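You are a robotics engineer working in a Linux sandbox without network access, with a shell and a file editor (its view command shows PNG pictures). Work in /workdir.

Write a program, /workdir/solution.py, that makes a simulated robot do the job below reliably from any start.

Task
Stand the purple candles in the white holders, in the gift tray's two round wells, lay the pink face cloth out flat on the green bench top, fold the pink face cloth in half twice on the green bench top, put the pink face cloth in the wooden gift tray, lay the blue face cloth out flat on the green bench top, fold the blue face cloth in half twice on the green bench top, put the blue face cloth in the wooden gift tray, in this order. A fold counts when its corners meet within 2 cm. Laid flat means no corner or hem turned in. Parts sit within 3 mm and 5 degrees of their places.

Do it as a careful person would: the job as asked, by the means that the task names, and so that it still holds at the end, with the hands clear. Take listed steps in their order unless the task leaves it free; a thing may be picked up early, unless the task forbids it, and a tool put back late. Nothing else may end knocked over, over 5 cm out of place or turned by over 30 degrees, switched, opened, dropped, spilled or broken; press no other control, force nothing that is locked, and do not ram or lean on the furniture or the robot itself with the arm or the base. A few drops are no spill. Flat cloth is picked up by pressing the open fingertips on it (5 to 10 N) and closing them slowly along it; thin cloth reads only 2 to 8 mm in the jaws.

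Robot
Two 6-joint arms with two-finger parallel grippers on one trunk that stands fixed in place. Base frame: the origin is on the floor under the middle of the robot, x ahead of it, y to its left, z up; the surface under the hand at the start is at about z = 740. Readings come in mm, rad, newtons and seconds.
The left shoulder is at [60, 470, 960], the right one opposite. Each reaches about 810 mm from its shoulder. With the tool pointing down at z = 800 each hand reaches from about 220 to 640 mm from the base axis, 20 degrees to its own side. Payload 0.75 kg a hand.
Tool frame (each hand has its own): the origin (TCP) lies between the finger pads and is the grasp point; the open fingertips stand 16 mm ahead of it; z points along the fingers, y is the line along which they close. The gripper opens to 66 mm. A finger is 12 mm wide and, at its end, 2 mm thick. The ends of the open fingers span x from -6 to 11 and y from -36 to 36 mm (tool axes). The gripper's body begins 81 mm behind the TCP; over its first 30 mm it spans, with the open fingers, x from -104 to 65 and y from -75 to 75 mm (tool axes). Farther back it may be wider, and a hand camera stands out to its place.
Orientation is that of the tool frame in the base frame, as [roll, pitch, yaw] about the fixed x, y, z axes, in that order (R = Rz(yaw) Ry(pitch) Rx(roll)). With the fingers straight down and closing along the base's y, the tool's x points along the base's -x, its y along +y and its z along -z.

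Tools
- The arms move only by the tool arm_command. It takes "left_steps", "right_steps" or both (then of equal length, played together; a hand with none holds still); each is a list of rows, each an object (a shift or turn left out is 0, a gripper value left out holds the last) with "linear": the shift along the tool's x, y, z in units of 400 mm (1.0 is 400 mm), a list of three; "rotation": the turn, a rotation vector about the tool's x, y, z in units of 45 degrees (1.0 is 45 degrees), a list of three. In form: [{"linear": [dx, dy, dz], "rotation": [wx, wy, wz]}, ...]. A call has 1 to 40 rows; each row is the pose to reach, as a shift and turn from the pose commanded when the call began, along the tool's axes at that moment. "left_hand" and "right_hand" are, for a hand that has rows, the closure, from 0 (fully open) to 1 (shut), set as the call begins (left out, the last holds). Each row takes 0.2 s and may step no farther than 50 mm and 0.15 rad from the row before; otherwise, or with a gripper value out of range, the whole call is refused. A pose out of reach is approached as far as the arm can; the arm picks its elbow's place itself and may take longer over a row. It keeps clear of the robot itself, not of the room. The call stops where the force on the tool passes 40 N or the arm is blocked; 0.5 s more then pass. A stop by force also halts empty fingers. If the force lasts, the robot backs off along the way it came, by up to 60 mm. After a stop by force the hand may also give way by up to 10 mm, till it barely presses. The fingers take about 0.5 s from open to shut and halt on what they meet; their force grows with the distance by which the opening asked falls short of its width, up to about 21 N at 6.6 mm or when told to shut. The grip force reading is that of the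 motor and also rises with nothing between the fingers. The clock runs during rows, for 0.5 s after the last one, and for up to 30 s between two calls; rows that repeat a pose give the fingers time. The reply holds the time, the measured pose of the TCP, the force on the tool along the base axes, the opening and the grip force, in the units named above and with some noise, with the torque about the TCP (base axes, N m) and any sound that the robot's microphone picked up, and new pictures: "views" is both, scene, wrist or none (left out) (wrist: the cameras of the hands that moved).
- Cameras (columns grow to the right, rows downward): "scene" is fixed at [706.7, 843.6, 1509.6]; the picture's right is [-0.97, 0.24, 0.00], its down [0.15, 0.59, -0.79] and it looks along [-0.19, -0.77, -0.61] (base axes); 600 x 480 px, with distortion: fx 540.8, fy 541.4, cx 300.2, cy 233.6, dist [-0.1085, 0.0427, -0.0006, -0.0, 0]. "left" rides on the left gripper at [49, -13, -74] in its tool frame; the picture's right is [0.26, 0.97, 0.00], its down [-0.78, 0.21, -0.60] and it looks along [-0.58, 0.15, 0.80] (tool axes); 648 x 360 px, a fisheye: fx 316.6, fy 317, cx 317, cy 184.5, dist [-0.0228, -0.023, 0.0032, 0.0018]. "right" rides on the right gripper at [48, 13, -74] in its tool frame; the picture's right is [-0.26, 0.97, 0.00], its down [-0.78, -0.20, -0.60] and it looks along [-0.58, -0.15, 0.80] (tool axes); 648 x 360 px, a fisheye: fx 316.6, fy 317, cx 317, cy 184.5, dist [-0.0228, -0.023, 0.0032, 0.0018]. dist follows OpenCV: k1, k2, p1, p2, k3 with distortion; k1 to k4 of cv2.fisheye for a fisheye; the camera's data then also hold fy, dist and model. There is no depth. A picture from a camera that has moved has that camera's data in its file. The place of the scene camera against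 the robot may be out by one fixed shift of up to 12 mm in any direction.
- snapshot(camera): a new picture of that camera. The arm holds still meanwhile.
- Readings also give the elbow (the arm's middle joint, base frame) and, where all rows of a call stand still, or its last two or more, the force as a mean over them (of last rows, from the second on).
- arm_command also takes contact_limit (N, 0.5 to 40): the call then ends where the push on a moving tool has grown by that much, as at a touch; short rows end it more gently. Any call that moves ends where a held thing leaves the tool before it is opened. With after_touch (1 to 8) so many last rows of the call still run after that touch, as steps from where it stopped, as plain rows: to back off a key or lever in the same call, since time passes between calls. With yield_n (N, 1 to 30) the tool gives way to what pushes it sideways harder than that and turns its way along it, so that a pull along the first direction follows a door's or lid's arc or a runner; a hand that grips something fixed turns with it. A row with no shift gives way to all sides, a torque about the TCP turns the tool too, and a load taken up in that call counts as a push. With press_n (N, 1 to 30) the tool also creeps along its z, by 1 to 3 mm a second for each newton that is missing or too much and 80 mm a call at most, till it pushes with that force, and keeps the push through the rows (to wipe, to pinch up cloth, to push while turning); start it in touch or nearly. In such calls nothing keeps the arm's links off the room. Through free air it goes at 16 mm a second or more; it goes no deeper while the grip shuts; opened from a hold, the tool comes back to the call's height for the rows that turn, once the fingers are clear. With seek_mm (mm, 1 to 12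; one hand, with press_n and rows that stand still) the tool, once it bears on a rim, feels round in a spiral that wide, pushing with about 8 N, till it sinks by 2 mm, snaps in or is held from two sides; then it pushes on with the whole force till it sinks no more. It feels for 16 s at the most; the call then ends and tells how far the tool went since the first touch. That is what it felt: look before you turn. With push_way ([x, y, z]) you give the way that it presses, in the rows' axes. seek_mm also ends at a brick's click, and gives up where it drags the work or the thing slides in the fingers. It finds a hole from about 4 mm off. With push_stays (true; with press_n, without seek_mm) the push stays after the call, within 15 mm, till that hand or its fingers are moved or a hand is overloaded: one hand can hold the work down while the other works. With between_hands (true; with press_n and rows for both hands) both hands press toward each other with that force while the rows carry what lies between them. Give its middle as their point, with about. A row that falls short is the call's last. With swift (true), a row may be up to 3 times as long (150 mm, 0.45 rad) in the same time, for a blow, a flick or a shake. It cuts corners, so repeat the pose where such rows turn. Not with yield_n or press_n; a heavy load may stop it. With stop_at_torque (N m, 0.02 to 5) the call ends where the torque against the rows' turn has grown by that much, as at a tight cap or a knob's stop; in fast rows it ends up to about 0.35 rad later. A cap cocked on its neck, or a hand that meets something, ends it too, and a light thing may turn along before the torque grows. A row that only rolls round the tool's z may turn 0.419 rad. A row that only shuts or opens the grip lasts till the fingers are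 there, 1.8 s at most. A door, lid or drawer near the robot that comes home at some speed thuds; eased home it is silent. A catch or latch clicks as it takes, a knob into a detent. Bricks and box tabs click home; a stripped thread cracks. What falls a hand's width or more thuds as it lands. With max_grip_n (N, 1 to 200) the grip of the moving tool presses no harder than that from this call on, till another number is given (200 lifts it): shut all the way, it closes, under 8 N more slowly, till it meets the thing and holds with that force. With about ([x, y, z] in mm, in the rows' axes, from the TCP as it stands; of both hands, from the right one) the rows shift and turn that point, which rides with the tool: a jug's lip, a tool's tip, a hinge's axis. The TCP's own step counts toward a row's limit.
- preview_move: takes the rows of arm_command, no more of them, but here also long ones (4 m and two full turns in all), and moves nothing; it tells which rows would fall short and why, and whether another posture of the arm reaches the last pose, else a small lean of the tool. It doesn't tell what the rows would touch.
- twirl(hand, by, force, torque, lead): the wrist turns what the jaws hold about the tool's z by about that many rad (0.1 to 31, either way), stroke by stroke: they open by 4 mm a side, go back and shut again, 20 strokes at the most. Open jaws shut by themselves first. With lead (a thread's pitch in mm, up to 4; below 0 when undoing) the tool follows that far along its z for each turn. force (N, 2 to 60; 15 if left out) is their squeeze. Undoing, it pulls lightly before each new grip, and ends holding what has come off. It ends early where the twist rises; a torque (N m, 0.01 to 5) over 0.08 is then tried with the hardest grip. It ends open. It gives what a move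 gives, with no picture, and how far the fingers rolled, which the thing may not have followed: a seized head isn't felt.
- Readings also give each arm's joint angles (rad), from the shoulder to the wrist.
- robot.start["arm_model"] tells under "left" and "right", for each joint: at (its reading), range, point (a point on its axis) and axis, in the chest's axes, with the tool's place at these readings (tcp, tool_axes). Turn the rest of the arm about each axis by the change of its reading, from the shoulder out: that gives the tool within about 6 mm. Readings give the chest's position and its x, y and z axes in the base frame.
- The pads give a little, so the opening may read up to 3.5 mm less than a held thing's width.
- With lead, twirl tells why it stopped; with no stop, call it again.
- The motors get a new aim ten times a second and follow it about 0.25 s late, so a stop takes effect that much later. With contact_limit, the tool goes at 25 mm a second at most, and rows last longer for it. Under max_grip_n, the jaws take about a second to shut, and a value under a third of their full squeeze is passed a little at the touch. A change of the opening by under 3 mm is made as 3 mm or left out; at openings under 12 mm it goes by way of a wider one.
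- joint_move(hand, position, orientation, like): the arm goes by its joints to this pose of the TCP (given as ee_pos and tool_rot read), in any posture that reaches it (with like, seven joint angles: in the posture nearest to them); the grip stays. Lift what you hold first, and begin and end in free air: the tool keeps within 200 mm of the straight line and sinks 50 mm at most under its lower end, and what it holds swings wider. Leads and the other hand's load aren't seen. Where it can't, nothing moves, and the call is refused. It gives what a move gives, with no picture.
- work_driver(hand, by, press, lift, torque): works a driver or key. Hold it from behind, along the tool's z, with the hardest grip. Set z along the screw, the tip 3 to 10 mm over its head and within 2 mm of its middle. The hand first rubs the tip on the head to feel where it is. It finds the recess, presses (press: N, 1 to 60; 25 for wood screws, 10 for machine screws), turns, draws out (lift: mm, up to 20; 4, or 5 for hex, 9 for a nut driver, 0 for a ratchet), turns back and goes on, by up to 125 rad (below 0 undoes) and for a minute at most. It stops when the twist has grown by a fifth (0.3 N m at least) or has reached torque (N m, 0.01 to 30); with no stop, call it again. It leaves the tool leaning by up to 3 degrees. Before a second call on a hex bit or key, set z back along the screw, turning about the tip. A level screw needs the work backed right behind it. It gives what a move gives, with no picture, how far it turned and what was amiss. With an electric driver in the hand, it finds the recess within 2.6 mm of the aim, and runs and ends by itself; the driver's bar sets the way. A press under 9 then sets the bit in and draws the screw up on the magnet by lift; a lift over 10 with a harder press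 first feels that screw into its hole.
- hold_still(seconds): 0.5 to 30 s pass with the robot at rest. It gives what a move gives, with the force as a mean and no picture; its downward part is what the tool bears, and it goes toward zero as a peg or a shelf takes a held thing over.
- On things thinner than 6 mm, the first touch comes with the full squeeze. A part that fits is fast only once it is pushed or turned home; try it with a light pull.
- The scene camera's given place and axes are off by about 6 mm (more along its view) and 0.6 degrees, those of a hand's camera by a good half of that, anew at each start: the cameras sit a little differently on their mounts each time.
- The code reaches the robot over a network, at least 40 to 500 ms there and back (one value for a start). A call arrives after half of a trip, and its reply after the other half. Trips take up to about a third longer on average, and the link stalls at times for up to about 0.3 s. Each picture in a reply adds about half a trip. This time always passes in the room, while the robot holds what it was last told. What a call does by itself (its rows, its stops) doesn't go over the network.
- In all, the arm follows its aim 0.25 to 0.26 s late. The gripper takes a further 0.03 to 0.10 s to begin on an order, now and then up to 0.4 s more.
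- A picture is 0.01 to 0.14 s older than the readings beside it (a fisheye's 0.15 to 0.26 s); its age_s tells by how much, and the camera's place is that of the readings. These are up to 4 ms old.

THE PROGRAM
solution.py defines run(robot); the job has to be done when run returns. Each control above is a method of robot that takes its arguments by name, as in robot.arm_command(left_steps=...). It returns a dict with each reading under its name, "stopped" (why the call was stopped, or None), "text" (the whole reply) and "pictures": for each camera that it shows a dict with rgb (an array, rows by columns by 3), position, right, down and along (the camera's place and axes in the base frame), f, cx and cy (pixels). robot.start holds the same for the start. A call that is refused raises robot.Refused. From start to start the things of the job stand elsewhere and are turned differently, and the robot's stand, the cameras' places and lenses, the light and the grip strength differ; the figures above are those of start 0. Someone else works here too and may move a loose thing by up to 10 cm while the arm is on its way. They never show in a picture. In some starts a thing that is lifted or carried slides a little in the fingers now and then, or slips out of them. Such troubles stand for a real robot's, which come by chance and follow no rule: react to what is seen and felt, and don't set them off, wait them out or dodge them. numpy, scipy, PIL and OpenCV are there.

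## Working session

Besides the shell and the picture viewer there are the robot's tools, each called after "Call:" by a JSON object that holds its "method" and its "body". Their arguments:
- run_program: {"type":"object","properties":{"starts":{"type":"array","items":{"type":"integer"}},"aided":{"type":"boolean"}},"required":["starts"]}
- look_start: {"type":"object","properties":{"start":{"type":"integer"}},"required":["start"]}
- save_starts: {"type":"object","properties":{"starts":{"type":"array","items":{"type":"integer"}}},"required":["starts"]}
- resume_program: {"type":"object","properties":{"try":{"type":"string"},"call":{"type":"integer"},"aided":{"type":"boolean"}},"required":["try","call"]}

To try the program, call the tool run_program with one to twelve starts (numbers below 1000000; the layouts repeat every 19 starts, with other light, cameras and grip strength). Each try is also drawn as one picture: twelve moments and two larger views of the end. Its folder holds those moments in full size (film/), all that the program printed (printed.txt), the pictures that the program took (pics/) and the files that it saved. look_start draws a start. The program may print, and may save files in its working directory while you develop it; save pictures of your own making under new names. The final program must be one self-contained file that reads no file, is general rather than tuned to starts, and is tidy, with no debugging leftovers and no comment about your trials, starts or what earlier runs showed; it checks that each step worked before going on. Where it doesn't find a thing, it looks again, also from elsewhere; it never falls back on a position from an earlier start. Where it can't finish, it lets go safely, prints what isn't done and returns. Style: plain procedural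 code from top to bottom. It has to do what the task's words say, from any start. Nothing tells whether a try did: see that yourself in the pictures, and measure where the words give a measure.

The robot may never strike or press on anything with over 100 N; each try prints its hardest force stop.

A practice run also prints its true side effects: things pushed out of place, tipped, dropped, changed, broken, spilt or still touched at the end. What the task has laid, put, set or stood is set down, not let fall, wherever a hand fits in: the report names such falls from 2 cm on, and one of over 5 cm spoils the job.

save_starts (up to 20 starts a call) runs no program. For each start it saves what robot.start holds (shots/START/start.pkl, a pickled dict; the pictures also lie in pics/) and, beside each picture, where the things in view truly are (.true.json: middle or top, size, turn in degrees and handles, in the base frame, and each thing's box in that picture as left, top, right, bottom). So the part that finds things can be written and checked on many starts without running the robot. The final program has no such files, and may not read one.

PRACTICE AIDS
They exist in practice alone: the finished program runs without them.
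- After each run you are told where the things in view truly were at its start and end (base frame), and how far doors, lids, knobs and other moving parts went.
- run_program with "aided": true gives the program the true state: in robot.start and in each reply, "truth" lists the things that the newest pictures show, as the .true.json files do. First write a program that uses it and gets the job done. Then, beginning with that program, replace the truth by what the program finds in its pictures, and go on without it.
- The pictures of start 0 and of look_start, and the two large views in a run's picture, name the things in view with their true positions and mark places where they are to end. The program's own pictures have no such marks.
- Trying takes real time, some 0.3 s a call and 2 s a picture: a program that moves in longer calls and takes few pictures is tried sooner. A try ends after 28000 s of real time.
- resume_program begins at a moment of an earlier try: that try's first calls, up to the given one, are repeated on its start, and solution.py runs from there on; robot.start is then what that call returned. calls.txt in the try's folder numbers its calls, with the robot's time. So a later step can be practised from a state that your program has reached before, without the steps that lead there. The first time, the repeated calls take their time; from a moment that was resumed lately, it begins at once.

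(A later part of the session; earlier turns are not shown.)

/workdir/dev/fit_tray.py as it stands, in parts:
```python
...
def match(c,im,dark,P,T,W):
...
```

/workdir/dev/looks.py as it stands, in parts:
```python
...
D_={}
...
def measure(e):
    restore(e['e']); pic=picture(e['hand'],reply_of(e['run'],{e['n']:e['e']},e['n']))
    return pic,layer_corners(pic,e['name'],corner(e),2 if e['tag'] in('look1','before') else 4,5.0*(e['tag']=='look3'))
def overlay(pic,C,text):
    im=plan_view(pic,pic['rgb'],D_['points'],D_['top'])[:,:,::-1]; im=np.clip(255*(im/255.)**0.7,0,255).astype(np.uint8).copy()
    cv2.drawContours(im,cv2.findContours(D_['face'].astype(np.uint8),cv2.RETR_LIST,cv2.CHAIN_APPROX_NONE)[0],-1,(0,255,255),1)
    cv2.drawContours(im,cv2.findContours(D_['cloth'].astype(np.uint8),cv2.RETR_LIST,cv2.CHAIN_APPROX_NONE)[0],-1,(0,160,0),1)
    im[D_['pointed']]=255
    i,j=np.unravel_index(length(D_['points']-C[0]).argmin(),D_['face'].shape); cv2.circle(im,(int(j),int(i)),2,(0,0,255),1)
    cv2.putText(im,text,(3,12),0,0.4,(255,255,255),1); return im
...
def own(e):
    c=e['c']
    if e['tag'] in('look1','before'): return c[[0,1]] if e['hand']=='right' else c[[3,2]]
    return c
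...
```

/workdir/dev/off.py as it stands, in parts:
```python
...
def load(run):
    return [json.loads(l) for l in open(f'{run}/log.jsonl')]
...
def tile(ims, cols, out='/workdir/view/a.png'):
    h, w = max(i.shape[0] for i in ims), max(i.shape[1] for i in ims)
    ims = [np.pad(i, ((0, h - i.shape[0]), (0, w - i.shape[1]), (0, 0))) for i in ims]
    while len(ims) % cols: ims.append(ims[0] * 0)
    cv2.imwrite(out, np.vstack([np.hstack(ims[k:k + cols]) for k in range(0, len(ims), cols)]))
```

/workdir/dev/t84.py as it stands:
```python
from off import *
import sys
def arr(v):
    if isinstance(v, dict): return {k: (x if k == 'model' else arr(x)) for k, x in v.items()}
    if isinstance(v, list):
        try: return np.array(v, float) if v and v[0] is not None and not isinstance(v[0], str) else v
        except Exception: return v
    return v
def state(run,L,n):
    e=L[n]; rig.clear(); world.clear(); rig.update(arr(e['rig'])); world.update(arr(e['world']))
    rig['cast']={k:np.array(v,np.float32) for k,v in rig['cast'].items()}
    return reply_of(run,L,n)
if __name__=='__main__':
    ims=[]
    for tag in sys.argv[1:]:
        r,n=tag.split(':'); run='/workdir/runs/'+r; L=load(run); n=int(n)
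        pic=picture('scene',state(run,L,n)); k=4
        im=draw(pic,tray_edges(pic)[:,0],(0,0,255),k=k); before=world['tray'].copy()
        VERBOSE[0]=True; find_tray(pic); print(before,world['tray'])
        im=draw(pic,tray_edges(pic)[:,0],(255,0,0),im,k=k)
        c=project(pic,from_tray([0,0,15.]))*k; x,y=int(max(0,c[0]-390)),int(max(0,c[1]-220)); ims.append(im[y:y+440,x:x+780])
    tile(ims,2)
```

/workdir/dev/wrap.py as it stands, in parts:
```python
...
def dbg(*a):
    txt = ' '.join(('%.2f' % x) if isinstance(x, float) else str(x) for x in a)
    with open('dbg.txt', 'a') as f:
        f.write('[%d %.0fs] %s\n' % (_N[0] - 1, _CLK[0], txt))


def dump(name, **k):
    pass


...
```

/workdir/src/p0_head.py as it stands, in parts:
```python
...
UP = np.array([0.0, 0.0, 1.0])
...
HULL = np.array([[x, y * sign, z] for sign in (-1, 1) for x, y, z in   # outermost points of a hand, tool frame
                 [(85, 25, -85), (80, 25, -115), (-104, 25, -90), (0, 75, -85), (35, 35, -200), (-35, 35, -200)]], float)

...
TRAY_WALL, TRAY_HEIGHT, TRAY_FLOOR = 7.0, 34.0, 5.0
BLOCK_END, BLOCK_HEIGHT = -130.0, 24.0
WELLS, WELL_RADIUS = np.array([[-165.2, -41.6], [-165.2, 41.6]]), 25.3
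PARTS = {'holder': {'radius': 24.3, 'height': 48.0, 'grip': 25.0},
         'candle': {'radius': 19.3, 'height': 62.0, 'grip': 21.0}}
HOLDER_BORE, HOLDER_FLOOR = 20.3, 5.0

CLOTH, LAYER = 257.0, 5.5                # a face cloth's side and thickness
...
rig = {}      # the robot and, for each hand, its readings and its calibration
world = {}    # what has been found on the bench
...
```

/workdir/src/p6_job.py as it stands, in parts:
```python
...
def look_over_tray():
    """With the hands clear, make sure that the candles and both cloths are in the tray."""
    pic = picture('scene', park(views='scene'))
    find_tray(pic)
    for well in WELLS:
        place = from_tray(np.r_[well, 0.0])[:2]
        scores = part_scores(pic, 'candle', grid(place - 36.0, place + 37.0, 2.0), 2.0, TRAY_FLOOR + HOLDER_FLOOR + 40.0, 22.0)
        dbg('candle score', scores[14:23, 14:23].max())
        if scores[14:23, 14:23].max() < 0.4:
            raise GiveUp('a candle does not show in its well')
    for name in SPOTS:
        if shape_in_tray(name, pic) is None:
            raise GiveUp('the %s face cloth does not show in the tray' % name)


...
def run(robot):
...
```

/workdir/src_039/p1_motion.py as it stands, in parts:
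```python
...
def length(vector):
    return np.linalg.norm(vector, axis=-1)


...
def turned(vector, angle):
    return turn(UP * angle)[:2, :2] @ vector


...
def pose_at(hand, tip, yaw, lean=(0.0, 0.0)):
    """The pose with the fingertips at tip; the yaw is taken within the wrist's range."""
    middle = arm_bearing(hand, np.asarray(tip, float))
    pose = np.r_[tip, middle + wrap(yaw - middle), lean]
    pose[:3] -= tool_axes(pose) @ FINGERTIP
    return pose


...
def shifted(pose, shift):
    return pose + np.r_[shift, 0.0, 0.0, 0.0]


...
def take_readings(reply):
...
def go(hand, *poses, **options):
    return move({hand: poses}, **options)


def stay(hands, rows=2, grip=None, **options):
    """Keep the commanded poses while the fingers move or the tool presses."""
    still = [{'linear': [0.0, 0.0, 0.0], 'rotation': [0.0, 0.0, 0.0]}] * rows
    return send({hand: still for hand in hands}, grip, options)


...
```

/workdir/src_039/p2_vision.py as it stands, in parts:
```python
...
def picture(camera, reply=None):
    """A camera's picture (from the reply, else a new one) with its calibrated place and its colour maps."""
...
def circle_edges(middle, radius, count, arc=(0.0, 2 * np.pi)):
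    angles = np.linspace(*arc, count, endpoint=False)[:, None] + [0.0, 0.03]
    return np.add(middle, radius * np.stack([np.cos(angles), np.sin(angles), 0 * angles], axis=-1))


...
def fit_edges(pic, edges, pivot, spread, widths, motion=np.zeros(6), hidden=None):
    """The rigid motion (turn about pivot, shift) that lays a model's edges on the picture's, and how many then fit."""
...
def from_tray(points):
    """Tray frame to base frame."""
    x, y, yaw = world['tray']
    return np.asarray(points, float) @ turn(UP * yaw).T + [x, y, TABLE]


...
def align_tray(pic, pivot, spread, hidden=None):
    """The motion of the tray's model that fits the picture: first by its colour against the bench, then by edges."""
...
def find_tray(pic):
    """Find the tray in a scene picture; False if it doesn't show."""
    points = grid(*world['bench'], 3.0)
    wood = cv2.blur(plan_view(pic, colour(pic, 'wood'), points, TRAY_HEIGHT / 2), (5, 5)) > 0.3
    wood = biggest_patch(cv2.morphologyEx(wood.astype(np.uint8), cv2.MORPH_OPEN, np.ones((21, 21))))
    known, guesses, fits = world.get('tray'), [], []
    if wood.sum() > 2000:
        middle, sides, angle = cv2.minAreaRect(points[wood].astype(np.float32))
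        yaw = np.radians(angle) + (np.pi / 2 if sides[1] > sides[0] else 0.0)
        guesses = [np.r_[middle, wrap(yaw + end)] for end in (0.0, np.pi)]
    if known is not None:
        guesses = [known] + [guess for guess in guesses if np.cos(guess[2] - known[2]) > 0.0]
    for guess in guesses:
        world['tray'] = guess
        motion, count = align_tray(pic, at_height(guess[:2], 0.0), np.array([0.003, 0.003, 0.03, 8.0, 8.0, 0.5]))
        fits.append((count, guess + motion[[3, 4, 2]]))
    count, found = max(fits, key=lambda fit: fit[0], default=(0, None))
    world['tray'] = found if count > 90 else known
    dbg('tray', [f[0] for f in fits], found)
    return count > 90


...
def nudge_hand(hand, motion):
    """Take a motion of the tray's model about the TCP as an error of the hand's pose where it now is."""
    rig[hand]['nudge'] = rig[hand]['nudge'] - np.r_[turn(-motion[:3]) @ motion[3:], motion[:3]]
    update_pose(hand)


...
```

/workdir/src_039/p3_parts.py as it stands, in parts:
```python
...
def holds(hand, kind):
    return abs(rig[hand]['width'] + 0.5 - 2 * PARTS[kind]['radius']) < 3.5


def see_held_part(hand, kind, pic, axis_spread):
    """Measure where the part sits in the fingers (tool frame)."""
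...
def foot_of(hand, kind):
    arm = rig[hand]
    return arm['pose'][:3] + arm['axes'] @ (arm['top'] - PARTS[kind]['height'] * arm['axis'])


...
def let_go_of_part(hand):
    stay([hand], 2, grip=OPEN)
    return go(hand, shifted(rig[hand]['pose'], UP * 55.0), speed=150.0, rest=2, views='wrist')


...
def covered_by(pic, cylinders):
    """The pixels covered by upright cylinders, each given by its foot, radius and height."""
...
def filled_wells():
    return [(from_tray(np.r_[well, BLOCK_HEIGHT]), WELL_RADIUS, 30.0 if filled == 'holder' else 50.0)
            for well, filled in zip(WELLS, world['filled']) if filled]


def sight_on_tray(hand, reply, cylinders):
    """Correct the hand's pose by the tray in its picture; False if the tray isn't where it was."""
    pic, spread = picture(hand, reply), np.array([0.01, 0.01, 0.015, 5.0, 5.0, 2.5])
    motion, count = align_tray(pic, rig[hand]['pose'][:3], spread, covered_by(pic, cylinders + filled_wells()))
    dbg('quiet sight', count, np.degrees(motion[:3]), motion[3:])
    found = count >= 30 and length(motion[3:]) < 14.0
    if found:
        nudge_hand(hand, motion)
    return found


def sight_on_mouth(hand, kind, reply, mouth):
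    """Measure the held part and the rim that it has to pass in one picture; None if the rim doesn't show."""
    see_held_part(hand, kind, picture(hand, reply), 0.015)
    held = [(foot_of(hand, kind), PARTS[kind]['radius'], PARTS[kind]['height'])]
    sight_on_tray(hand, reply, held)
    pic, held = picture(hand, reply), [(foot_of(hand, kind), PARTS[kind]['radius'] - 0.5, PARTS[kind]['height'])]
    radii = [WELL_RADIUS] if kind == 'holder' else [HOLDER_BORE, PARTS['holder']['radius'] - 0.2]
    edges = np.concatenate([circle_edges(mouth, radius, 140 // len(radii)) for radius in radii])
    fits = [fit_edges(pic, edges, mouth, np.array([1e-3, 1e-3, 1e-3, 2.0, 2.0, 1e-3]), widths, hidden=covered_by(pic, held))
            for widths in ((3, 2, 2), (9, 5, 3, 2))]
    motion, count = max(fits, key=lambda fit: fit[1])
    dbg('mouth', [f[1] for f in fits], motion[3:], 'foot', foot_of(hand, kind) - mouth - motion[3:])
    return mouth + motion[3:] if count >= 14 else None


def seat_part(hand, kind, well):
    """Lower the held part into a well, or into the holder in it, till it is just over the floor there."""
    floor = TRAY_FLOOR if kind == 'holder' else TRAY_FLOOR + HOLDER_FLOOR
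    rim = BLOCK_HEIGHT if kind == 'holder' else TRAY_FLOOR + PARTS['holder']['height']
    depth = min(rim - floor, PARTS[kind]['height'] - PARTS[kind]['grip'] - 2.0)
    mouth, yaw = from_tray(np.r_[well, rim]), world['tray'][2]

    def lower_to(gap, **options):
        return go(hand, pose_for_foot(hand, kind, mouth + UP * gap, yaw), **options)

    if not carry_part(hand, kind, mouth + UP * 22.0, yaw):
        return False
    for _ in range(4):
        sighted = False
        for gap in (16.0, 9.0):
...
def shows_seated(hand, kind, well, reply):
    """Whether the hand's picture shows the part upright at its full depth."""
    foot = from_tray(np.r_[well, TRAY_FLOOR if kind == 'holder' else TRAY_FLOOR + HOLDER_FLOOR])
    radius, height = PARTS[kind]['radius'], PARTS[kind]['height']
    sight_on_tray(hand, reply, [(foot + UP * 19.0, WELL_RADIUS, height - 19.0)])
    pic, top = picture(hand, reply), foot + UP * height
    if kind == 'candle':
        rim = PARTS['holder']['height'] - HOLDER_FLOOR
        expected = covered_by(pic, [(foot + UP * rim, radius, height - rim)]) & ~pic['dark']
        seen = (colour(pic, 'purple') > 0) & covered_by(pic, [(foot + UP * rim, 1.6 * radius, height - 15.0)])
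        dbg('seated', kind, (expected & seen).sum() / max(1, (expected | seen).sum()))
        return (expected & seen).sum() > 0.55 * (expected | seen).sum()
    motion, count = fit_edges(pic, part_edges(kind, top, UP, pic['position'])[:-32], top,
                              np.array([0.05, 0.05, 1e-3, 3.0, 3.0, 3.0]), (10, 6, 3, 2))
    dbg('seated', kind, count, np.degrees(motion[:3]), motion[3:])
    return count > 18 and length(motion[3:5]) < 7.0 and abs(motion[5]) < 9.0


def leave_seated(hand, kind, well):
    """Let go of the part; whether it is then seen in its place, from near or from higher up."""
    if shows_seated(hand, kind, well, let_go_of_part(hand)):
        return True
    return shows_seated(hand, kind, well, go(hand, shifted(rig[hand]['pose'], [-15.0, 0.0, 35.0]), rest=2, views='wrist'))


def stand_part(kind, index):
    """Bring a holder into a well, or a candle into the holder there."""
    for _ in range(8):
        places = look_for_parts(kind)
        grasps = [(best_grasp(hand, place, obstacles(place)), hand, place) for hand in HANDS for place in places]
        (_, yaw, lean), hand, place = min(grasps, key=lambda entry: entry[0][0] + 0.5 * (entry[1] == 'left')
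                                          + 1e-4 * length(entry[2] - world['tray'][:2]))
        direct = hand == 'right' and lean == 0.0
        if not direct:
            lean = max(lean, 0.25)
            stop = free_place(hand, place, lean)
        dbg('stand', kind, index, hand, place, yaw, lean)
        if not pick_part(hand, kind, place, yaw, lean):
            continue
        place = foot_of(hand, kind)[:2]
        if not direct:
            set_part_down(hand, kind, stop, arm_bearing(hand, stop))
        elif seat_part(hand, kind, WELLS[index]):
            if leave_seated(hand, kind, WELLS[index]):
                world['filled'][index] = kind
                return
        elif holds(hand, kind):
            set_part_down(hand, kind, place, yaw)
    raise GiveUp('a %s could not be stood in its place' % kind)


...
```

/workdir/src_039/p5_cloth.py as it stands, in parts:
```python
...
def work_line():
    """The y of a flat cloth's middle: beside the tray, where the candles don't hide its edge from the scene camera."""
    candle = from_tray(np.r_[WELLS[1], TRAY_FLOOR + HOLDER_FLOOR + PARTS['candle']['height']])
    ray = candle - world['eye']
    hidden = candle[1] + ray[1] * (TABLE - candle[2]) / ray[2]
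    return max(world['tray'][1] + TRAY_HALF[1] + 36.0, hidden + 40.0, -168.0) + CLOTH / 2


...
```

View /workdir/view/a.png

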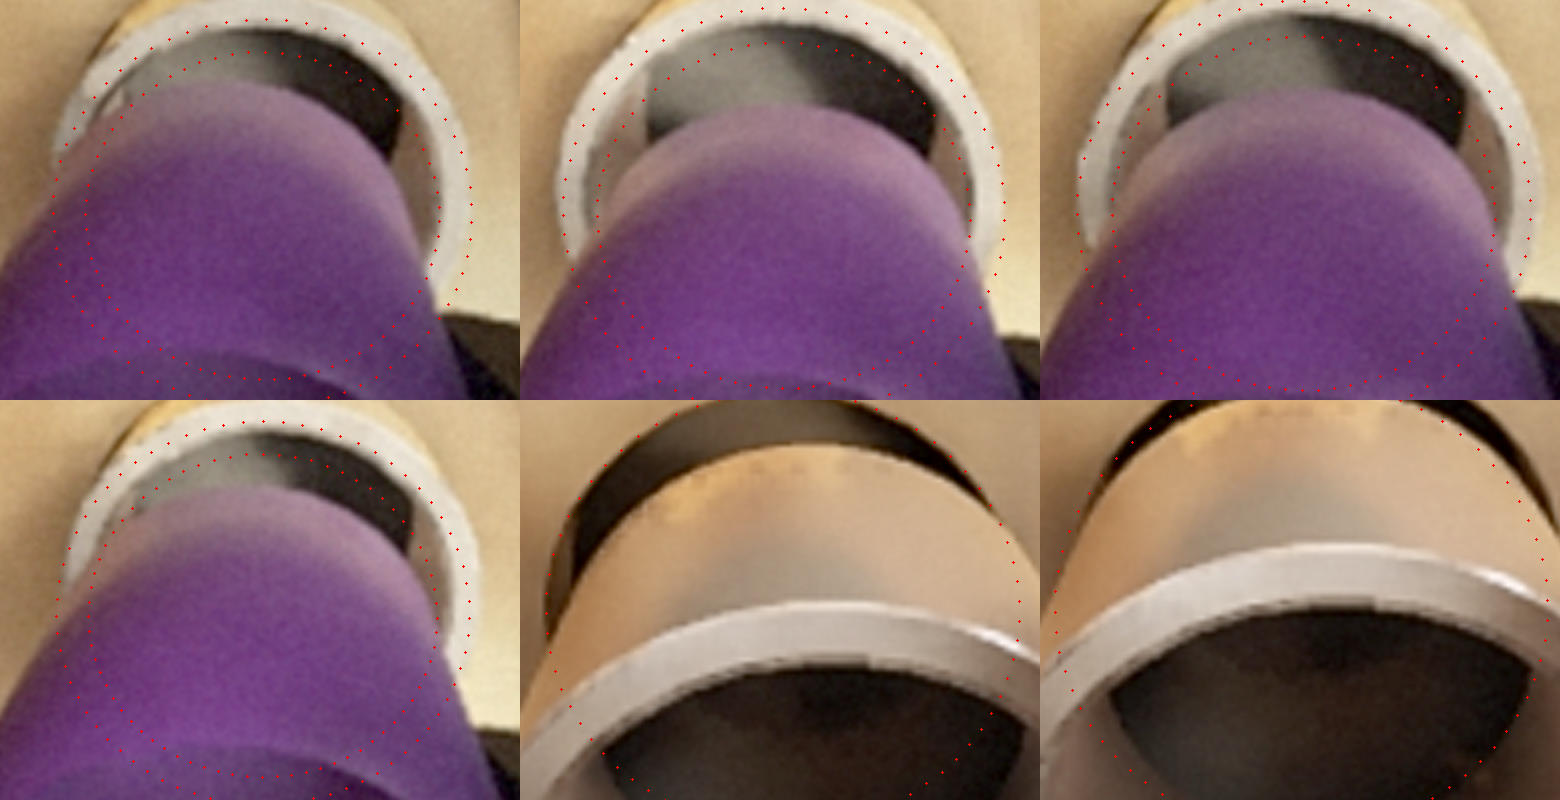

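```bash
cd /workdir/dev; cat > t86.py <<'E'
from t84 import *
import re
from multiprocessing import Pool
def job(run):
    out=[]
    try: L=load(run)
    except Exception: return out
    for l in open(run+'/dbg.txt'):
        m=re.match(r'\[(\d+) \d+s\] mouth',l)
        if not m: continue
        n=int(m[1])
        if '209' in run and n>64: continue
        reply=state(run,L,n); take_readings(reply); hand='right'
        kind='candle' if rig['right']['width']<42 else 'holder'
        w=min(WELLS,key=lambda w:length(from_tray(np.r_[w,0])[:2]-rig['right']['pose'][:2]))
        mouth=from_tray(np.r_[w,53. if kind=='candle' else 24.])
        T=[x for x in L[n]['truth'] if x.get('centre')]
        try:
            held=min((x for x in T if kind in x['name']),key=lambda x:length(np.array(x['centre'])-rig[hand]['pose'][:3]))
            if kind=='candle': tm=min((np.array(x['centre']) for x in T if 'holder' in x['name']),key=lambda c:length(c[:2]-mouth[:2]))[:2]
            else:
                t=[x for x in T if 'tray' in x['name']][0]; tm=np.array(t['centre'][:2])+turned(w,np.radians(t['yaw']+90))
        except Exception: continue
        true=np.r_[np.array(held['centre'][:2])-tm, held['centre'][2]-(24 if kind=='holder' else 34.5)-mouth[2]]
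        see_held_part(hand, kind, picture(hand, reply), 0.015)
        pre=foot_of(hand,kind)-mouth; nud=rig[hand]['nudge'].copy()
        heldc = [(foot_of(hand, kind), PARTS[kind]['radius'], PARTS[kind]['height'])]
        pic, spread = picture(hand, reply), np.array([0.01, 0.01, 0.015, 5.0, 5.0, 2.5])
        tmot, tcount = align_tray(pic, rig[hand]['pose'][:3], spread, covered_by(pic, heldc + filled_wells()))
        if tcount>=30 and length(tmot[3:])<14: nudge_hand(hand,tmot)
        pic, heldc = picture(hand, reply), [(foot_of(hand, kind), PARTS[kind]['radius'] - 0.5, PARTS[kind]['height'])]
        radii = [WELL_RADIUS] if kind == 'holder' else [HOLDER_BORE, PARTS['holder']['radius'] - 0.2]
        edges = np.concatenate([circle_edges(mouth, radius, 140 // len(radii)) for radius in radii])
        res={}; hid=covered_by(pic,heldc); nodark=dict(pic,dark=pic['dark']&False)
        def fin(fits):
            motion,count=max(fits,key=lambda f:f[1]); return np.r_[foot_of(hand,kind)-mouth-motion[3:],count]
        sp=np.array([1e-3, 1e-3, 1e-3, 2.0, 2.0, 1e-3])
        res['A']=fin([fit_edges(pic, edges, mouth, sp, w_, hidden=hid) for w_ in ((3, 2, 2), (9, 5, 3, 2))])
        res['B']=fin([fit_edges(nodark, edges, mouth, sp, w_, hidden=hid) for w_ in ((3, 2, 2), (9, 5, 3, 2))])
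        st=[np.r_[0,0,0,x,y,0] for x in(-3,0,3) for y in(-3,0,3)]
        res['C']=fin([fit_edges(nodark, edges, mouth, sp*[1,1,1,1.5,1.5,1], (6,3,2), s, hid) for s in st])
        res['D']=fin([fit_edges(pic, edges, mouth, sp*[1,1,1,1.5,1.5,1], (6,3,2), s, hid) for s in st])
        st=[np.r_[0,0,0,x,y,0] for x in(-4,-2,0,2,4) for y in(-2.5,0,2.5)]
        res['E']=fin([fit_edges(nodark, edges, mouth, sp*[1,1,1,1.5,1.5,1000], (5,3,2), s, hid) for s in st])
        out.append(dict(run=run[-12:],n=n,kind=kind,true=true,pre=pre,tray=np.r_[foot_of(hand,kind)-mouth,tcount],tmot=tmot,**res))
    return out
if __name__=='__main__':
    cv2.setNumThreads(1)
    R=sum(Pool().map(job,sorted(glob.glob('/workdir/runs/03[6-9]_*'))),[]); pickle.dump(R,open('/tmp/mouth.pkl','wb'))
    for kind in('holder','candle'):
        S=[r for r in R if r['kind']==kind]; print(kind,len(S))
        for v in ['tray','A','B','C','D','E']:
            e=np.array([r[v][:3]-r['true'] for r in S]); c=np.array([r[v][3] for r in S]); ok=c>=14; d=length((e-np.median(e[ok],0))[:,:2])
            print(v,'found %.2f'%ok.mean(),'bias',np.median(e[ok],0),'pct',np.percentile(d[ok],[50,90,97,100]),'z',np.percentile(np.abs(e[ok,2]-np.median(e[ok,2])),[50,90,100]),'counts',np.percentile(c,[1,5,20,50]))
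E
nproc; time OMP_NUM_THREADS=1 python3 t86.py
```

```text
2multiprocessing.pool.RemoteTraceback: 
"""
Traceback (most recent call last):
  File "/workdir/dev/t86.py", line 13, in job
    reply=state(run,L,n); take_readings(reply); hand='right'
                          ~~~~~~~~~~~~~^^^^^^^
  File "/workdir/src/p1_motion.py", line 131, in take_readings
    update_pose(hand)
    ~~~~~~~~~~~^^^^^^
  File "/workdir/src/p1_motion.py", line 118, in update_pose
    error, middle = misreading(hand, arm['angles']), arm_bearing(hand, arm['read_at'])
                    ~~~~~~~~~~^^^^^^^^^^^^^^^^^^^^^
  File "/workdir/src/p1_motion.py", line 112, in misreading
    return np.hstack([jacobian(hand, angles), np.eye(6, 3)]) @ rig[hand]['offsets'] + rig[hand]['nudge']
                                                               ~~~~~~~~~^^^^^^^^^^^
KeyError: 'offsets'
"""

The above exception was the direct cause of the following exception:

Traceback (most recent call last):
  File "/workdir/dev/t86.py", line 49, in <module>
    R=sum(Pool().map(job,sorted(glob.glob('/workdir/runs/03[6-9]_*'))),[]); pickle.dump(R,open('/tmp/mouth.pkl','wb'))
          ~~~~~~~~~~^^^^^^^^^^^^^^^^^^^^^^^^^^^^^^^^^^^^^^^^^^^^^^^^^^
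KeyError: 'offsets'

real	3m8.918s
user	5m7.180s
sys	0m1.301s
```

```bash
cd /workdir/dev; sed -i "s/03\[6-9\]_\*/03[89]_*/; s/^        res\['D'\].*$//; s/'C','D','E'/'C','E'/" t86.py; time OMP_NUM_THREADS=1 python3 t86.py
```

```text
holder 110
tray found 1.00 bias [-0.8   0.49  0.44] pct [0.82 2.23 2.76 3.14] z [0.75 3.37 5.49] counts [29.09 34.   38.   50.  ]
A found 0.78 bias [-0.4   0.39  0.48] pct [0.7  1.37 1.65 1.97] z [0.69 2.58 5.53] counts [ 0.  0.  8. 29.]
B found 0.78 bias [-0.4   0.39  0.48] pct [0.7  1.32 1.67 1.97] z [0.69 2.58 5.53] counts [ 0.  0.  8. 31.]
C found 0.95 bias [-0.37  0.24  0.44] pct [0.77 1.46 1.7  2.35] z [0.75 3.28 5.49] counts [ 8.  12.8 22.8 34. ]
E found 0.93 bias [-0.38  0.22  0.29] pct [0.78 1.49 1.89 2.28] z [0.71 2.72 4.39] counts [ 7.27 11.45 23.   34.  ]
candle 142
tray found 1.00 bias [-0.86 -0.4  -2.6 ] pct [1.61 2.8  3.52 5.21] z [0.55 1.54 2.38] counts [49.  51.  55.  62.5]
A found 0.83 bias [ 0.33 -0.68 -2.68] pct [1.34 3.72 4.22 4.99] z [0.59 1.52 2.47] counts [ 5.82  9.05 14.   22.  ]
B found 0.87 bias [ 0.38 -0.58 -2.61] pct [1.24 3.79 4.2  4.92] z [0.61 1.55 2.4 ] counts [ 6.64 12.   15.   27.  ]
C found 0.99 bias [ 0.91 -0.59 -2.6 ] pct [0.79 1.44 1.88 4.51] z [0.57 1.54 2.38] counts [12.82 19.15 29.   34.  ]
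E found 1.00 bias [ 0.94 -0.58 -2.91] pct [0.76 1.57 2.15 4.53] z [0.5  1.44 2.53] counts [16.  20.1 30.  36. ]
real	2m15.705s
user	4m13.329s
sys	0m0.865s
```

```bash
cd /workdir/dev; python3 - <<'E'
import pickle,numpy as np
np.set_printoptions(precision=1,suppress=True,linewidth=200)
R=pickle.load(open('/tmp/mouth.pkl','rb'))
for kind in('holder','candle'):
    S=[r for r in R if r['kind']==kind]
    pre=np.array([r['pre']-r['true'] for r in S]); post=np.array([r['tray'][:3]-r['true'] for r in S]); c=np.array([r['tray'][3] for r in S])
    print(kind,'pre',pre.mean(0),pre.std(0),'post',post.mean(0),post.std(0))
    if kind=='holder':
        for r,a,b in zip(S,pre,post):
            if abs(b[2])>2.5 or abs(a[2])>3: print(r['run'],r['n'],'pre',a,'post',b,r['tray'][3],np.degrees(r['tmot'][:3]),r['tmot'][3:],'C',r['C'][:3]-r['true'],r['C'][3])
E
```

```text
holder pre [-0.7  0.1 -0.2] [0.8 0.8 1.3] post [-1.   0.4 -0. ] [0.9 0.9 1.7]
/038_start25 35 pre [0.1 0.9 0.1] post [-2.2  2.2 -3.1] 42.0 [-0.4 -0.   0.2] [ 2.2 -1.1  3.3] C [ 0.2  0.2 -3.1] 43.0
/038_start25 36 pre [-2.8  1.7 -3.8] post [-3.   1.4 -3.3] 40.0 [ 0.   0.  -0.1] [ 0.2  0.3 -0.4] C [-0.3 -0.4 -3.3] 32.0
/038_start32 57 pre [-1.8 -0.7  0.3] post [-1.2  1.  -2.7] 36.0 [-0.5 -0.1  0.1] [-0.7 -1.3  3. ] C [-0.3 -0.9 -2.7] 42.0
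/038_start34 53 pre [-1.  -0.1 -1. ] post [-2.7  1.6 -3.7] 38.0 [-0.4 -0.2  0.1] [ 1.5 -1.4  2.7] C [-0.2 -0.3 -3.7] 36.0
/038_start34 54 pre [-2.1  2.  -3.5] post [-1.8  2.1 -3.3] 35.0 [-0.  0. -0.] [-0.3 -0.1 -0.2] C [ 0.4  0.4 -3.3] 49.0
/038_start35 16 pre [-0.1 -1.  -4.9] post [ 1.  -0.4 -4.1] 67.0 [ 0.7  0.1 -0. ] [-1.  -1.1 -0.9] C [ 0.7 -0.4 -4.1] 20.0
/038_start35 40 pre [-1.1  1.1 -2.8] post [-1.4  0.6 -2.7] 37.0 [ 0.1  0.  -0. ] [ 0.4  0.4 -0.2] C [-0.3 -0.8 -2.7] 46.0
/038_start36 47 pre [ 0.8  0.7 -0.7] post [-1.4  1.6 -3.6] 39.0 [-0.4 -0.1 -0. ] [ 2.1 -0.6  2.9] C [ 1.3 -1.  -3.6] 17.0
/038_start36 48 pre [-1.9  0.8 -3.6] post [-0.6 -0.5 -3.4] 38.0 [-0.5  0.  -0. ] [-1.2  1.7 -0.2] C [-0.3 -0.8 -3.4] 46.0
/038_start37 16 pre [ 0.2  0.1 -4.4] post [ 0.2  1.  -2.3] 71.0 [-0.1 -0.9  0.4] [-0.6 -0.8 -2. ] C [ 0.2  0.8 -2.3] 34.0
/038_start39 45 pre [-1.2 -0.7 -0. ] post [-2.9  1.6 -2.9] 38.0 [-0.3 -0.1  0.2] [ 1.7 -2.   2.9] C [-0.1 -0.2 -2.9] 38.0
/038_start39 46 pre [-2.5  1.2 -3.1] post [-2.7  0.9 -3.1] 37.0 [-0.1  0.1  0. ] [ 0.2  0.4 -0. ] C [-0.3 -0.6 -3.1] 44.0
/038_start42 69 pre [-2.2 -1.3  2.2] post [-2.7 -1.3  2.5] 48.0 [-0.3  0.1 -0.1] [ 0.6  0.3 -0.3] C [-0.8 -0.4  2.5] 41.0
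039_start202 39 pre [-0.9 -0.4 -1.2] post [-3.1  1.7 -4.6] 34.0 [-0.4 -0.1 -0.1] [ 2.  -1.8  3.4] C [ 0.7  3.3 -4.6] 3.0
039_start202 40 pre [-1.7  1.9 -3.8] post [-1.3  0.5 -5.1] 39.0 [-0.2  0.  -0. ] [-0.4  1.5  1.2] C [ 0.7 -0.2 -5.1] 39.0
039_start209 38 pre [-0.3  0.3 -0.9] post [-2.3  2.8 -4.2] 33.0 [-0.4 -0.   0.1] [ 2.  -2.3  3.3] C [ 0.4  0.4 -4.2] 35.0
candle pre [-0.7 -0.5 -2.9] [1.8 1.4 1. ] post [-0.8 -0.5 -2.6] [1.3 1.4 0.9]
```

```bash
cd /workdir; python3 - <<'E'
import re
def sub(f,a,b):
    s=open(f).read(); assert s.count(a)==1,(f,a,s.count(a)); open(f,'w').write(s.replace(a,b))
p='src/p3_parts.py'
sub(p,"found = count >= 30 and","found = count >= 44 and")
sub(p,"""    fits = [fit_edges(pic, edges, mouth, np.array([1e-3, 1e-3, 1e-3, 2.0, 2.0, 1e-3]), widths, hidden=covered_by(pic, held))
            for widths in ((3, 2, 2), (9, 5, 3, 2))]
""","""    spread, hidden = np.array([1e-3, 1e-3, 1e-3, 3.0, 3.0, 1e-3]), covered_by(pic, held)
    fits = [fit_edges(dict(pic, dark=hidden), edges, mouth, spread, (6, 3, 2), np.r_[0.0, 0.0, 0.0, start, 0.0])
            for start in itertools.product((0.0, -3.0, 3.0), repeat=2)]
""")
sub(p,"return count > 18 and length(motion[3:5]) < 7.0 and abs(motion[5]) < 9.0","return count > 29 and length(motion[3:5]) < 7.0 and abs(motion[5]) < 6.0")
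sub(p,'''    """Let go of the part; whether it is then seen in its place, from near or from higher up."""
    if shows_seated(hand, kind, well, let_go_of_part(hand)):
        return True
    return shows_seated(hand, kind, well, go(hand, shifted(rig[hand]['pose'], [-15.0, 0.0, 35.0]), rest=2, views='wrist'))
''','''    """Let go of the part; unless it is then seen in its place, set it upright by gripping it crosswise. False if it is gone."""
    for swing in (np.pi / 2, 0.0):
        if shows_seated(hand, kind, well, let_go_of_part(hand)) or shows_seated(
                hand, kind, well, go(hand, shifted(rig[hand]['pose'], [-15.0, 0.0, 35.0]), rest=2, views='wrist')):
            return True
        dbg('STRAIGHTEN', kind)
        pose = pose_at(hand, from_tray(np.r_[well, PARTS[kind]['floor'] + PARTS[kind]['height'] - 14.0]), world['tray'][2] + swing)
        go(hand, shifted(pose, UP * 45.0))
        go(hand, pose, speed=25.0, contact_limit=9.0)
        stay([hand], 3, grip=0.0)
        there = holds(hand, kind)
    let_go_of_part(hand)
    return there
''')
sub(p,"""    floor = TRAY_FLOOR if kind == 'holder' else TRAY_FLOOR + HOLDER_FLOOR
    rim = BLOCK_HEIGHT if kind == 'holder' else TRAY_FLOOR + PARTS['holder']['height']
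    depth = min(rim - floor, PARTS[kind]['height'] - PARTS[kind]['grip'] - 2.0)
    mouth, yaw = from_tray(np.r_[well, rim]), world['tray'][2]
""","""    part = PARTS[kind]
    depth = min(part['rim'] - part['floor'], part['height'] - part['grip'] - 2.0)
    mouth, yaw = from_tray(np.r_[well, part['rim']]), world['tray'][2]
""")
sub(p,"foot = from_tray(np.r_[well, TRAY_FLOOR if kind == 'holder' else TRAY_FLOOR + HOLDER_FLOOR])","foot = from_tray(np.r_[well, PARTS[kind]['floor']])")
sub(p,"rim = PARTS['holder']['height'] - HOLDER_FLOOR","rim = PARTS[kind]['rim'] - PARTS[kind]['floor']")
sub(p,"    for _ in range(8):\n        places = look_for_parts","    for _ in range(12):\n        places = look_for_parts")
p='src/p0_head.py'
sub(p,"""PARTS = {'holder': {'radius': 24.3, 'height': 48.0, 'grip': 25.0},
         'candle': {'radius': 19.3, 'height': 62.0, 'grip': 21.0}}
HOLDER_BORE, HOLDER_FLOOR = 20.3, 5.0
""","""PARTS = {'holder': {'radius': 24.3, 'height': 48.0, 'grip': 25.0, 'rim': 24.0, 'floor': 5.0},    # rim and floor: the heights of
         'candle': {'radius': 19.3, 'height': 62.0, 'grip': 21.0, 'rim': 53.0, 'floor': 10.0}}   # the hollow that it goes into
HOLDER_BORE = 20.3
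""")
sub(p,"""[(85, 25, -85), (80, 25, -115), (-104, 25, -90), (0, 75, -85), (35, 35, -200), (-35, 35, -200)]], float)""",
"""[(0, 45, -24), (0, 68, -55), (0, 75, -85), (85, 25, -85), (80, 25, -115), (-104, 25, -90),
                  (35, 35, -200), (-35, 35, -200)]], float)""")
sub('src/p5_cloth.py',"np.r_[WELLS[1], TRAY_FLOOR + HOLDER_FLOOR + PARTS['candle']['height']]","np.r_[WELLS[1], PARTS['candle']['floor'] + PARTS['candle']['height']]")
sub('src/p6_job.py',"TRAY_FLOOR + HOLDER_FLOOR + 40.0","PARTS['candle']['floor'] + 40.0")
sub('src/p2_vision.py',"""    world['tray'] = found if count > 90 else known
""","""    if count > 90 and known is not None and abs(found[0] - known[0]) < 13.0:
        found[0] = known[0]   # shadows pass for the tray's ends, so only a clear shift along it counts
    world['tray'] = found if count > 90 else known
""")
E
grep -n HOLDER_FLOOR src/*.py; cat dev/t76.py; cat dev/t77.py | head -60; cat dev/looks.py | head -50
```

```text
from looks import *
E=pickle.load(open('/tmp/looks039.pkl','rb')); tag=sys.argv[1]; ims=[]; X=[]
for k,e in enumerate(E):
    if e['tag'] not in tag.split(','): continue
    pic,C=measure(e); t=sp(own(e)); X.append((sp(C),t))
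    if abs(sp(C)-t-2)>float(sys.argv[2]): ims.append(overlay(pic,C,'%d %s %d/%d'%(k,e['hand'][0],sp(C),t)))
X=np.array(X); d=X[:,0]-X[:,1]; print(len(X),len(ims),np.percentile(d,[5,25,50,75,95]),'true>20',(X[:,1]>20).mean())
tile(ims[:70],10)
from looks import *
import vs2
def table(prefix):
    E=pickle.load(open('/tmp/looks%s.pkl'%prefix,'rb')); F,S=vs2.load(prefix)
    for f in F:
        D=[l for l in open('/workdir/runs/'+f['run']+'/dbg.txt')]; f['cor']={}
        for e in E:
            if e['run'].endswith(f['run']) and e['fid']==f['n']:
                pic,C=measure(e); f['m'+e['tag']+e['hand'][0]]=C
                for l in D:
                    if l.startswith('[%d '%e['n']) and 'MISS' in l: f['cor'][l.split()[3]]=nums(l.split('with')[1])
    pickle.dump((F,S),open('/tmp/folds%s.pkl'%prefix,'wb')); return F,S
if __name__=='__main__':
    F,S=table(sys.argv[1]); g=lambda v:'%3d,%3d'%(round(v[0]),round(v[1]))
    for f in F:
        s='%s %4d %s '%(f['run'][9:],f['n'],f['name'][0])+' '.join('%.1f'%w for w in f['pw'][:2])
        if 'look1' not in f or 'left' not in f['cor']: continue
        if max(np.abs(f['cor']['left']).max(),np.abs(f['cor']['right']).max())>9.5 and 'look2' not in f: continue
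        c=f['look1']; s+=' g%-7s L %s (c%s) R %s (c%s)'%(str(f.get('g')).replace(' ',''),g(c[2]-c[3]),g(f['cor']['left']),g(c[1]-c[0]),g(f['cor']['right']))
        if 'look2' in f:
            c=f['look2']; s+=' | w%.1f '%f['w']+' '.join(g(c[k]-c[0]) for k in (1,2,3))+' (%d/%d) c%s'%(sp(c),sp(np.vstack([f['mbeforer'],f['mlook2r']])),g(f['cor']['page']))
        print(s)
"""collect all look_down_on pictures of a run with the truth"""
from t3 import *
import pickle, re
from vs import rd
def nums(s): return np.array([float(v) for v in re.findall(r'-?\d+\.?\d*(?:e-?\d+)?',s)])
def collect(prefix):
    E=[]
    for run in sorted(glob.glob('/workdir/runs/%s_start*'%prefix)):
        L=load(run); D=[re.match(r'\[(\d+) (\d+)s\] (.*)',l) for l in open(run+'/dbg.txt')]; D=[(int(m[1]),m[3]) for m in D if m]
        for k,(n,x) in enumerate(D):
            if x.startswith('TRUTH folds 0'): c0=rd(x)
            if x.startswith('VARIANTS'):
                o=np.argsort(c0[:,0]); near,far=o[:2],o[2:]; nr,nl=near[np.argsort(c0[near,1])]; fr,fl=far[np.argsort(c0[far,1])]; idx=[nr,fr,fl,nl]; fid=n
            if x.startswith('TRUTH') and x.split()[1] in ('look1','before','look2','look3'):
                tag,name=x.split()[1:3]
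                for nn,y in D[max(0,k-4):k]:
                    if nn==n and y.startswith('quiet sight') and y.split()[2] in HANDS:
                        hand=y.split()[2]; v=nums(y)
                        E.append(dict(run=run,n=n,tag=tag,name=name,hand=hand,e=L[n],place=v[:2],c=rd(x)[idx],fid=fid))
    return E
def corner(e):
    pose=rig[e['hand']]['pose']; yaw=pose[3]+0.9*SIDE[e['hand']]; f=heading(yaw); s=-SIDE[e['hand']]*turned(f,np.pi/2)
    return {'place':e['place'].copy(),'sides':[(s,f),(f,s)],'inset':20.0}
D_={}
NS['dump']=lambda n,**k: D_.update(k)
def measure(e):
    restore(e['e']); pic=picture(e['hand'],reply_of(e['run'],{e['n']:e['e']},e['n']))
    return pic,layer_corners(pic,e['name'],corner(e),2 if e['tag'] in('look1','before') else 4,5.0*(e['tag']=='look3'))
def overlay(pic,C,text):
    im=plan_view(pic,pic['rgb'],D_['points'],D_['top'])[:,:,::-1]; im=np.clip(255*(im/255.)**0.7,0,255).astype(np.uint8).copy()
    cv2.drawContours(im,cv2.findContours(D_['face'].astype(np.uint8),cv2.RETR_LIST,cv2.CHAIN_APPROX_NONE)[0],-1,(0,255,255),1)
    cv2.drawContours(im,cv2.findContours(D_['cloth'].astype(np.uint8),cv2.RETR_LIST,cv2.CHAIN_APPROX_NONE)[0],-1,(0,160,0),1)
    im[D_['pointed']]=255
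    i,j=np.unravel_index(length(D_['points']-C[0]).argmin(),D_['face'].shape); cv2.circle(im,(int(j),int(i)),2,(0,0,255),1)
    cv2.putText(im,text,(3,12),0,0.4,(255,255,255),1); return im
sp=lambda p:length(p[:,None,:2]-p[:,:2]).max()
def own(e):
    c=e['c']
    if e['tag'] in('look1','before'): return c[[0,1]] if e['hand']=='right' else c[[3,2]]
    return c
if __name__=='__main__':
    E=collect(sys.argv[1]); pickle.dump(E,open('/tmp/looks%s.pkl'%sys.argv[1],'wb')); print(len(E))
```

```bash
cd /workdir/dev; cat > t87.py <<'E'
from looks import *
E=pickle.load(open('/tmp/looks%s.pkl'%sys.argv[1],'rb')); ims=[]; X=[]
prev={}
for k,e in enumerate(E):
    if e['tag']=='before': prev[e['run']]=measure(e)[1]
    if e['tag'] not in sys.argv[2].split(','): continue
    pic,C=measure(e); c=own(e); t=sp(c); m=sp(np.vstack([C,prev[e['run']]])) if e['tag']=='look2' else sp(C)
    X.append((m,t))
    if t>float(sys.argv[3]) and m<float(sys.argv[4]):
        im=cv2.resize(overlay(pic,C,''),None,fx=2,fy=2)
        for q,col in zip(c,[(255,0,0),(255,255,0),(0,255,0),(0,0,255)]):
            p=q[:2]-c[3,:2]+C[0]; i,j=np.unravel_index(length(D_['points']-p).argmin(),D_['face'].shape); cv2.drawMarker(im,(2*int(j),2*int(i)),col,0,12,2)
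        cv2.putText(im,'%d %s %s %d/%d'%(k,e['run'][-3:],e['tag'][-1],m,t),(3,14),0,0.5,(255,255,255),1); ims.append(im)
X=np.array(X); d=X[:,0]-X[:,1]; print(len(X),len(ims),np.percentile(d,[5,25,50,75,95]),'true>20',(X[:,1]>20).mean())
print(X[np.argsort(X[:,0])].round().astype(int).T)
tile(ims[:24],6)
E
python3 t87.py 039 look2,look3 17 27
```

```text
64 18 [-11.1   -0.51   2.08   3.49   7.09] true>20 0.359375
[[ 7  8 10 10 10 10 10 11 11 11 12 12 12 12 13 13 13 13 14 14 14 14 15 15 15 15 16 16 16 16 17 18 18 18 18 19 19 19 20 20 20 22 22 22 23 23 24 26 26 26 27 27
  27 27 28 29 30 30 31 33 34 34 34 51]
 [ 9  9 12 24  7  9  8 12 13  9  7 36 16 13 11 13 16 14 18 13 11  9 14 16 16 11 13 14 13 29 15 17 17 12  9 18 13 17 32 16 17 19 18 20 18 21 25 26 20 14 23 23
  25 25 29 25 26 23 31 30 33 31 28 36]]
```

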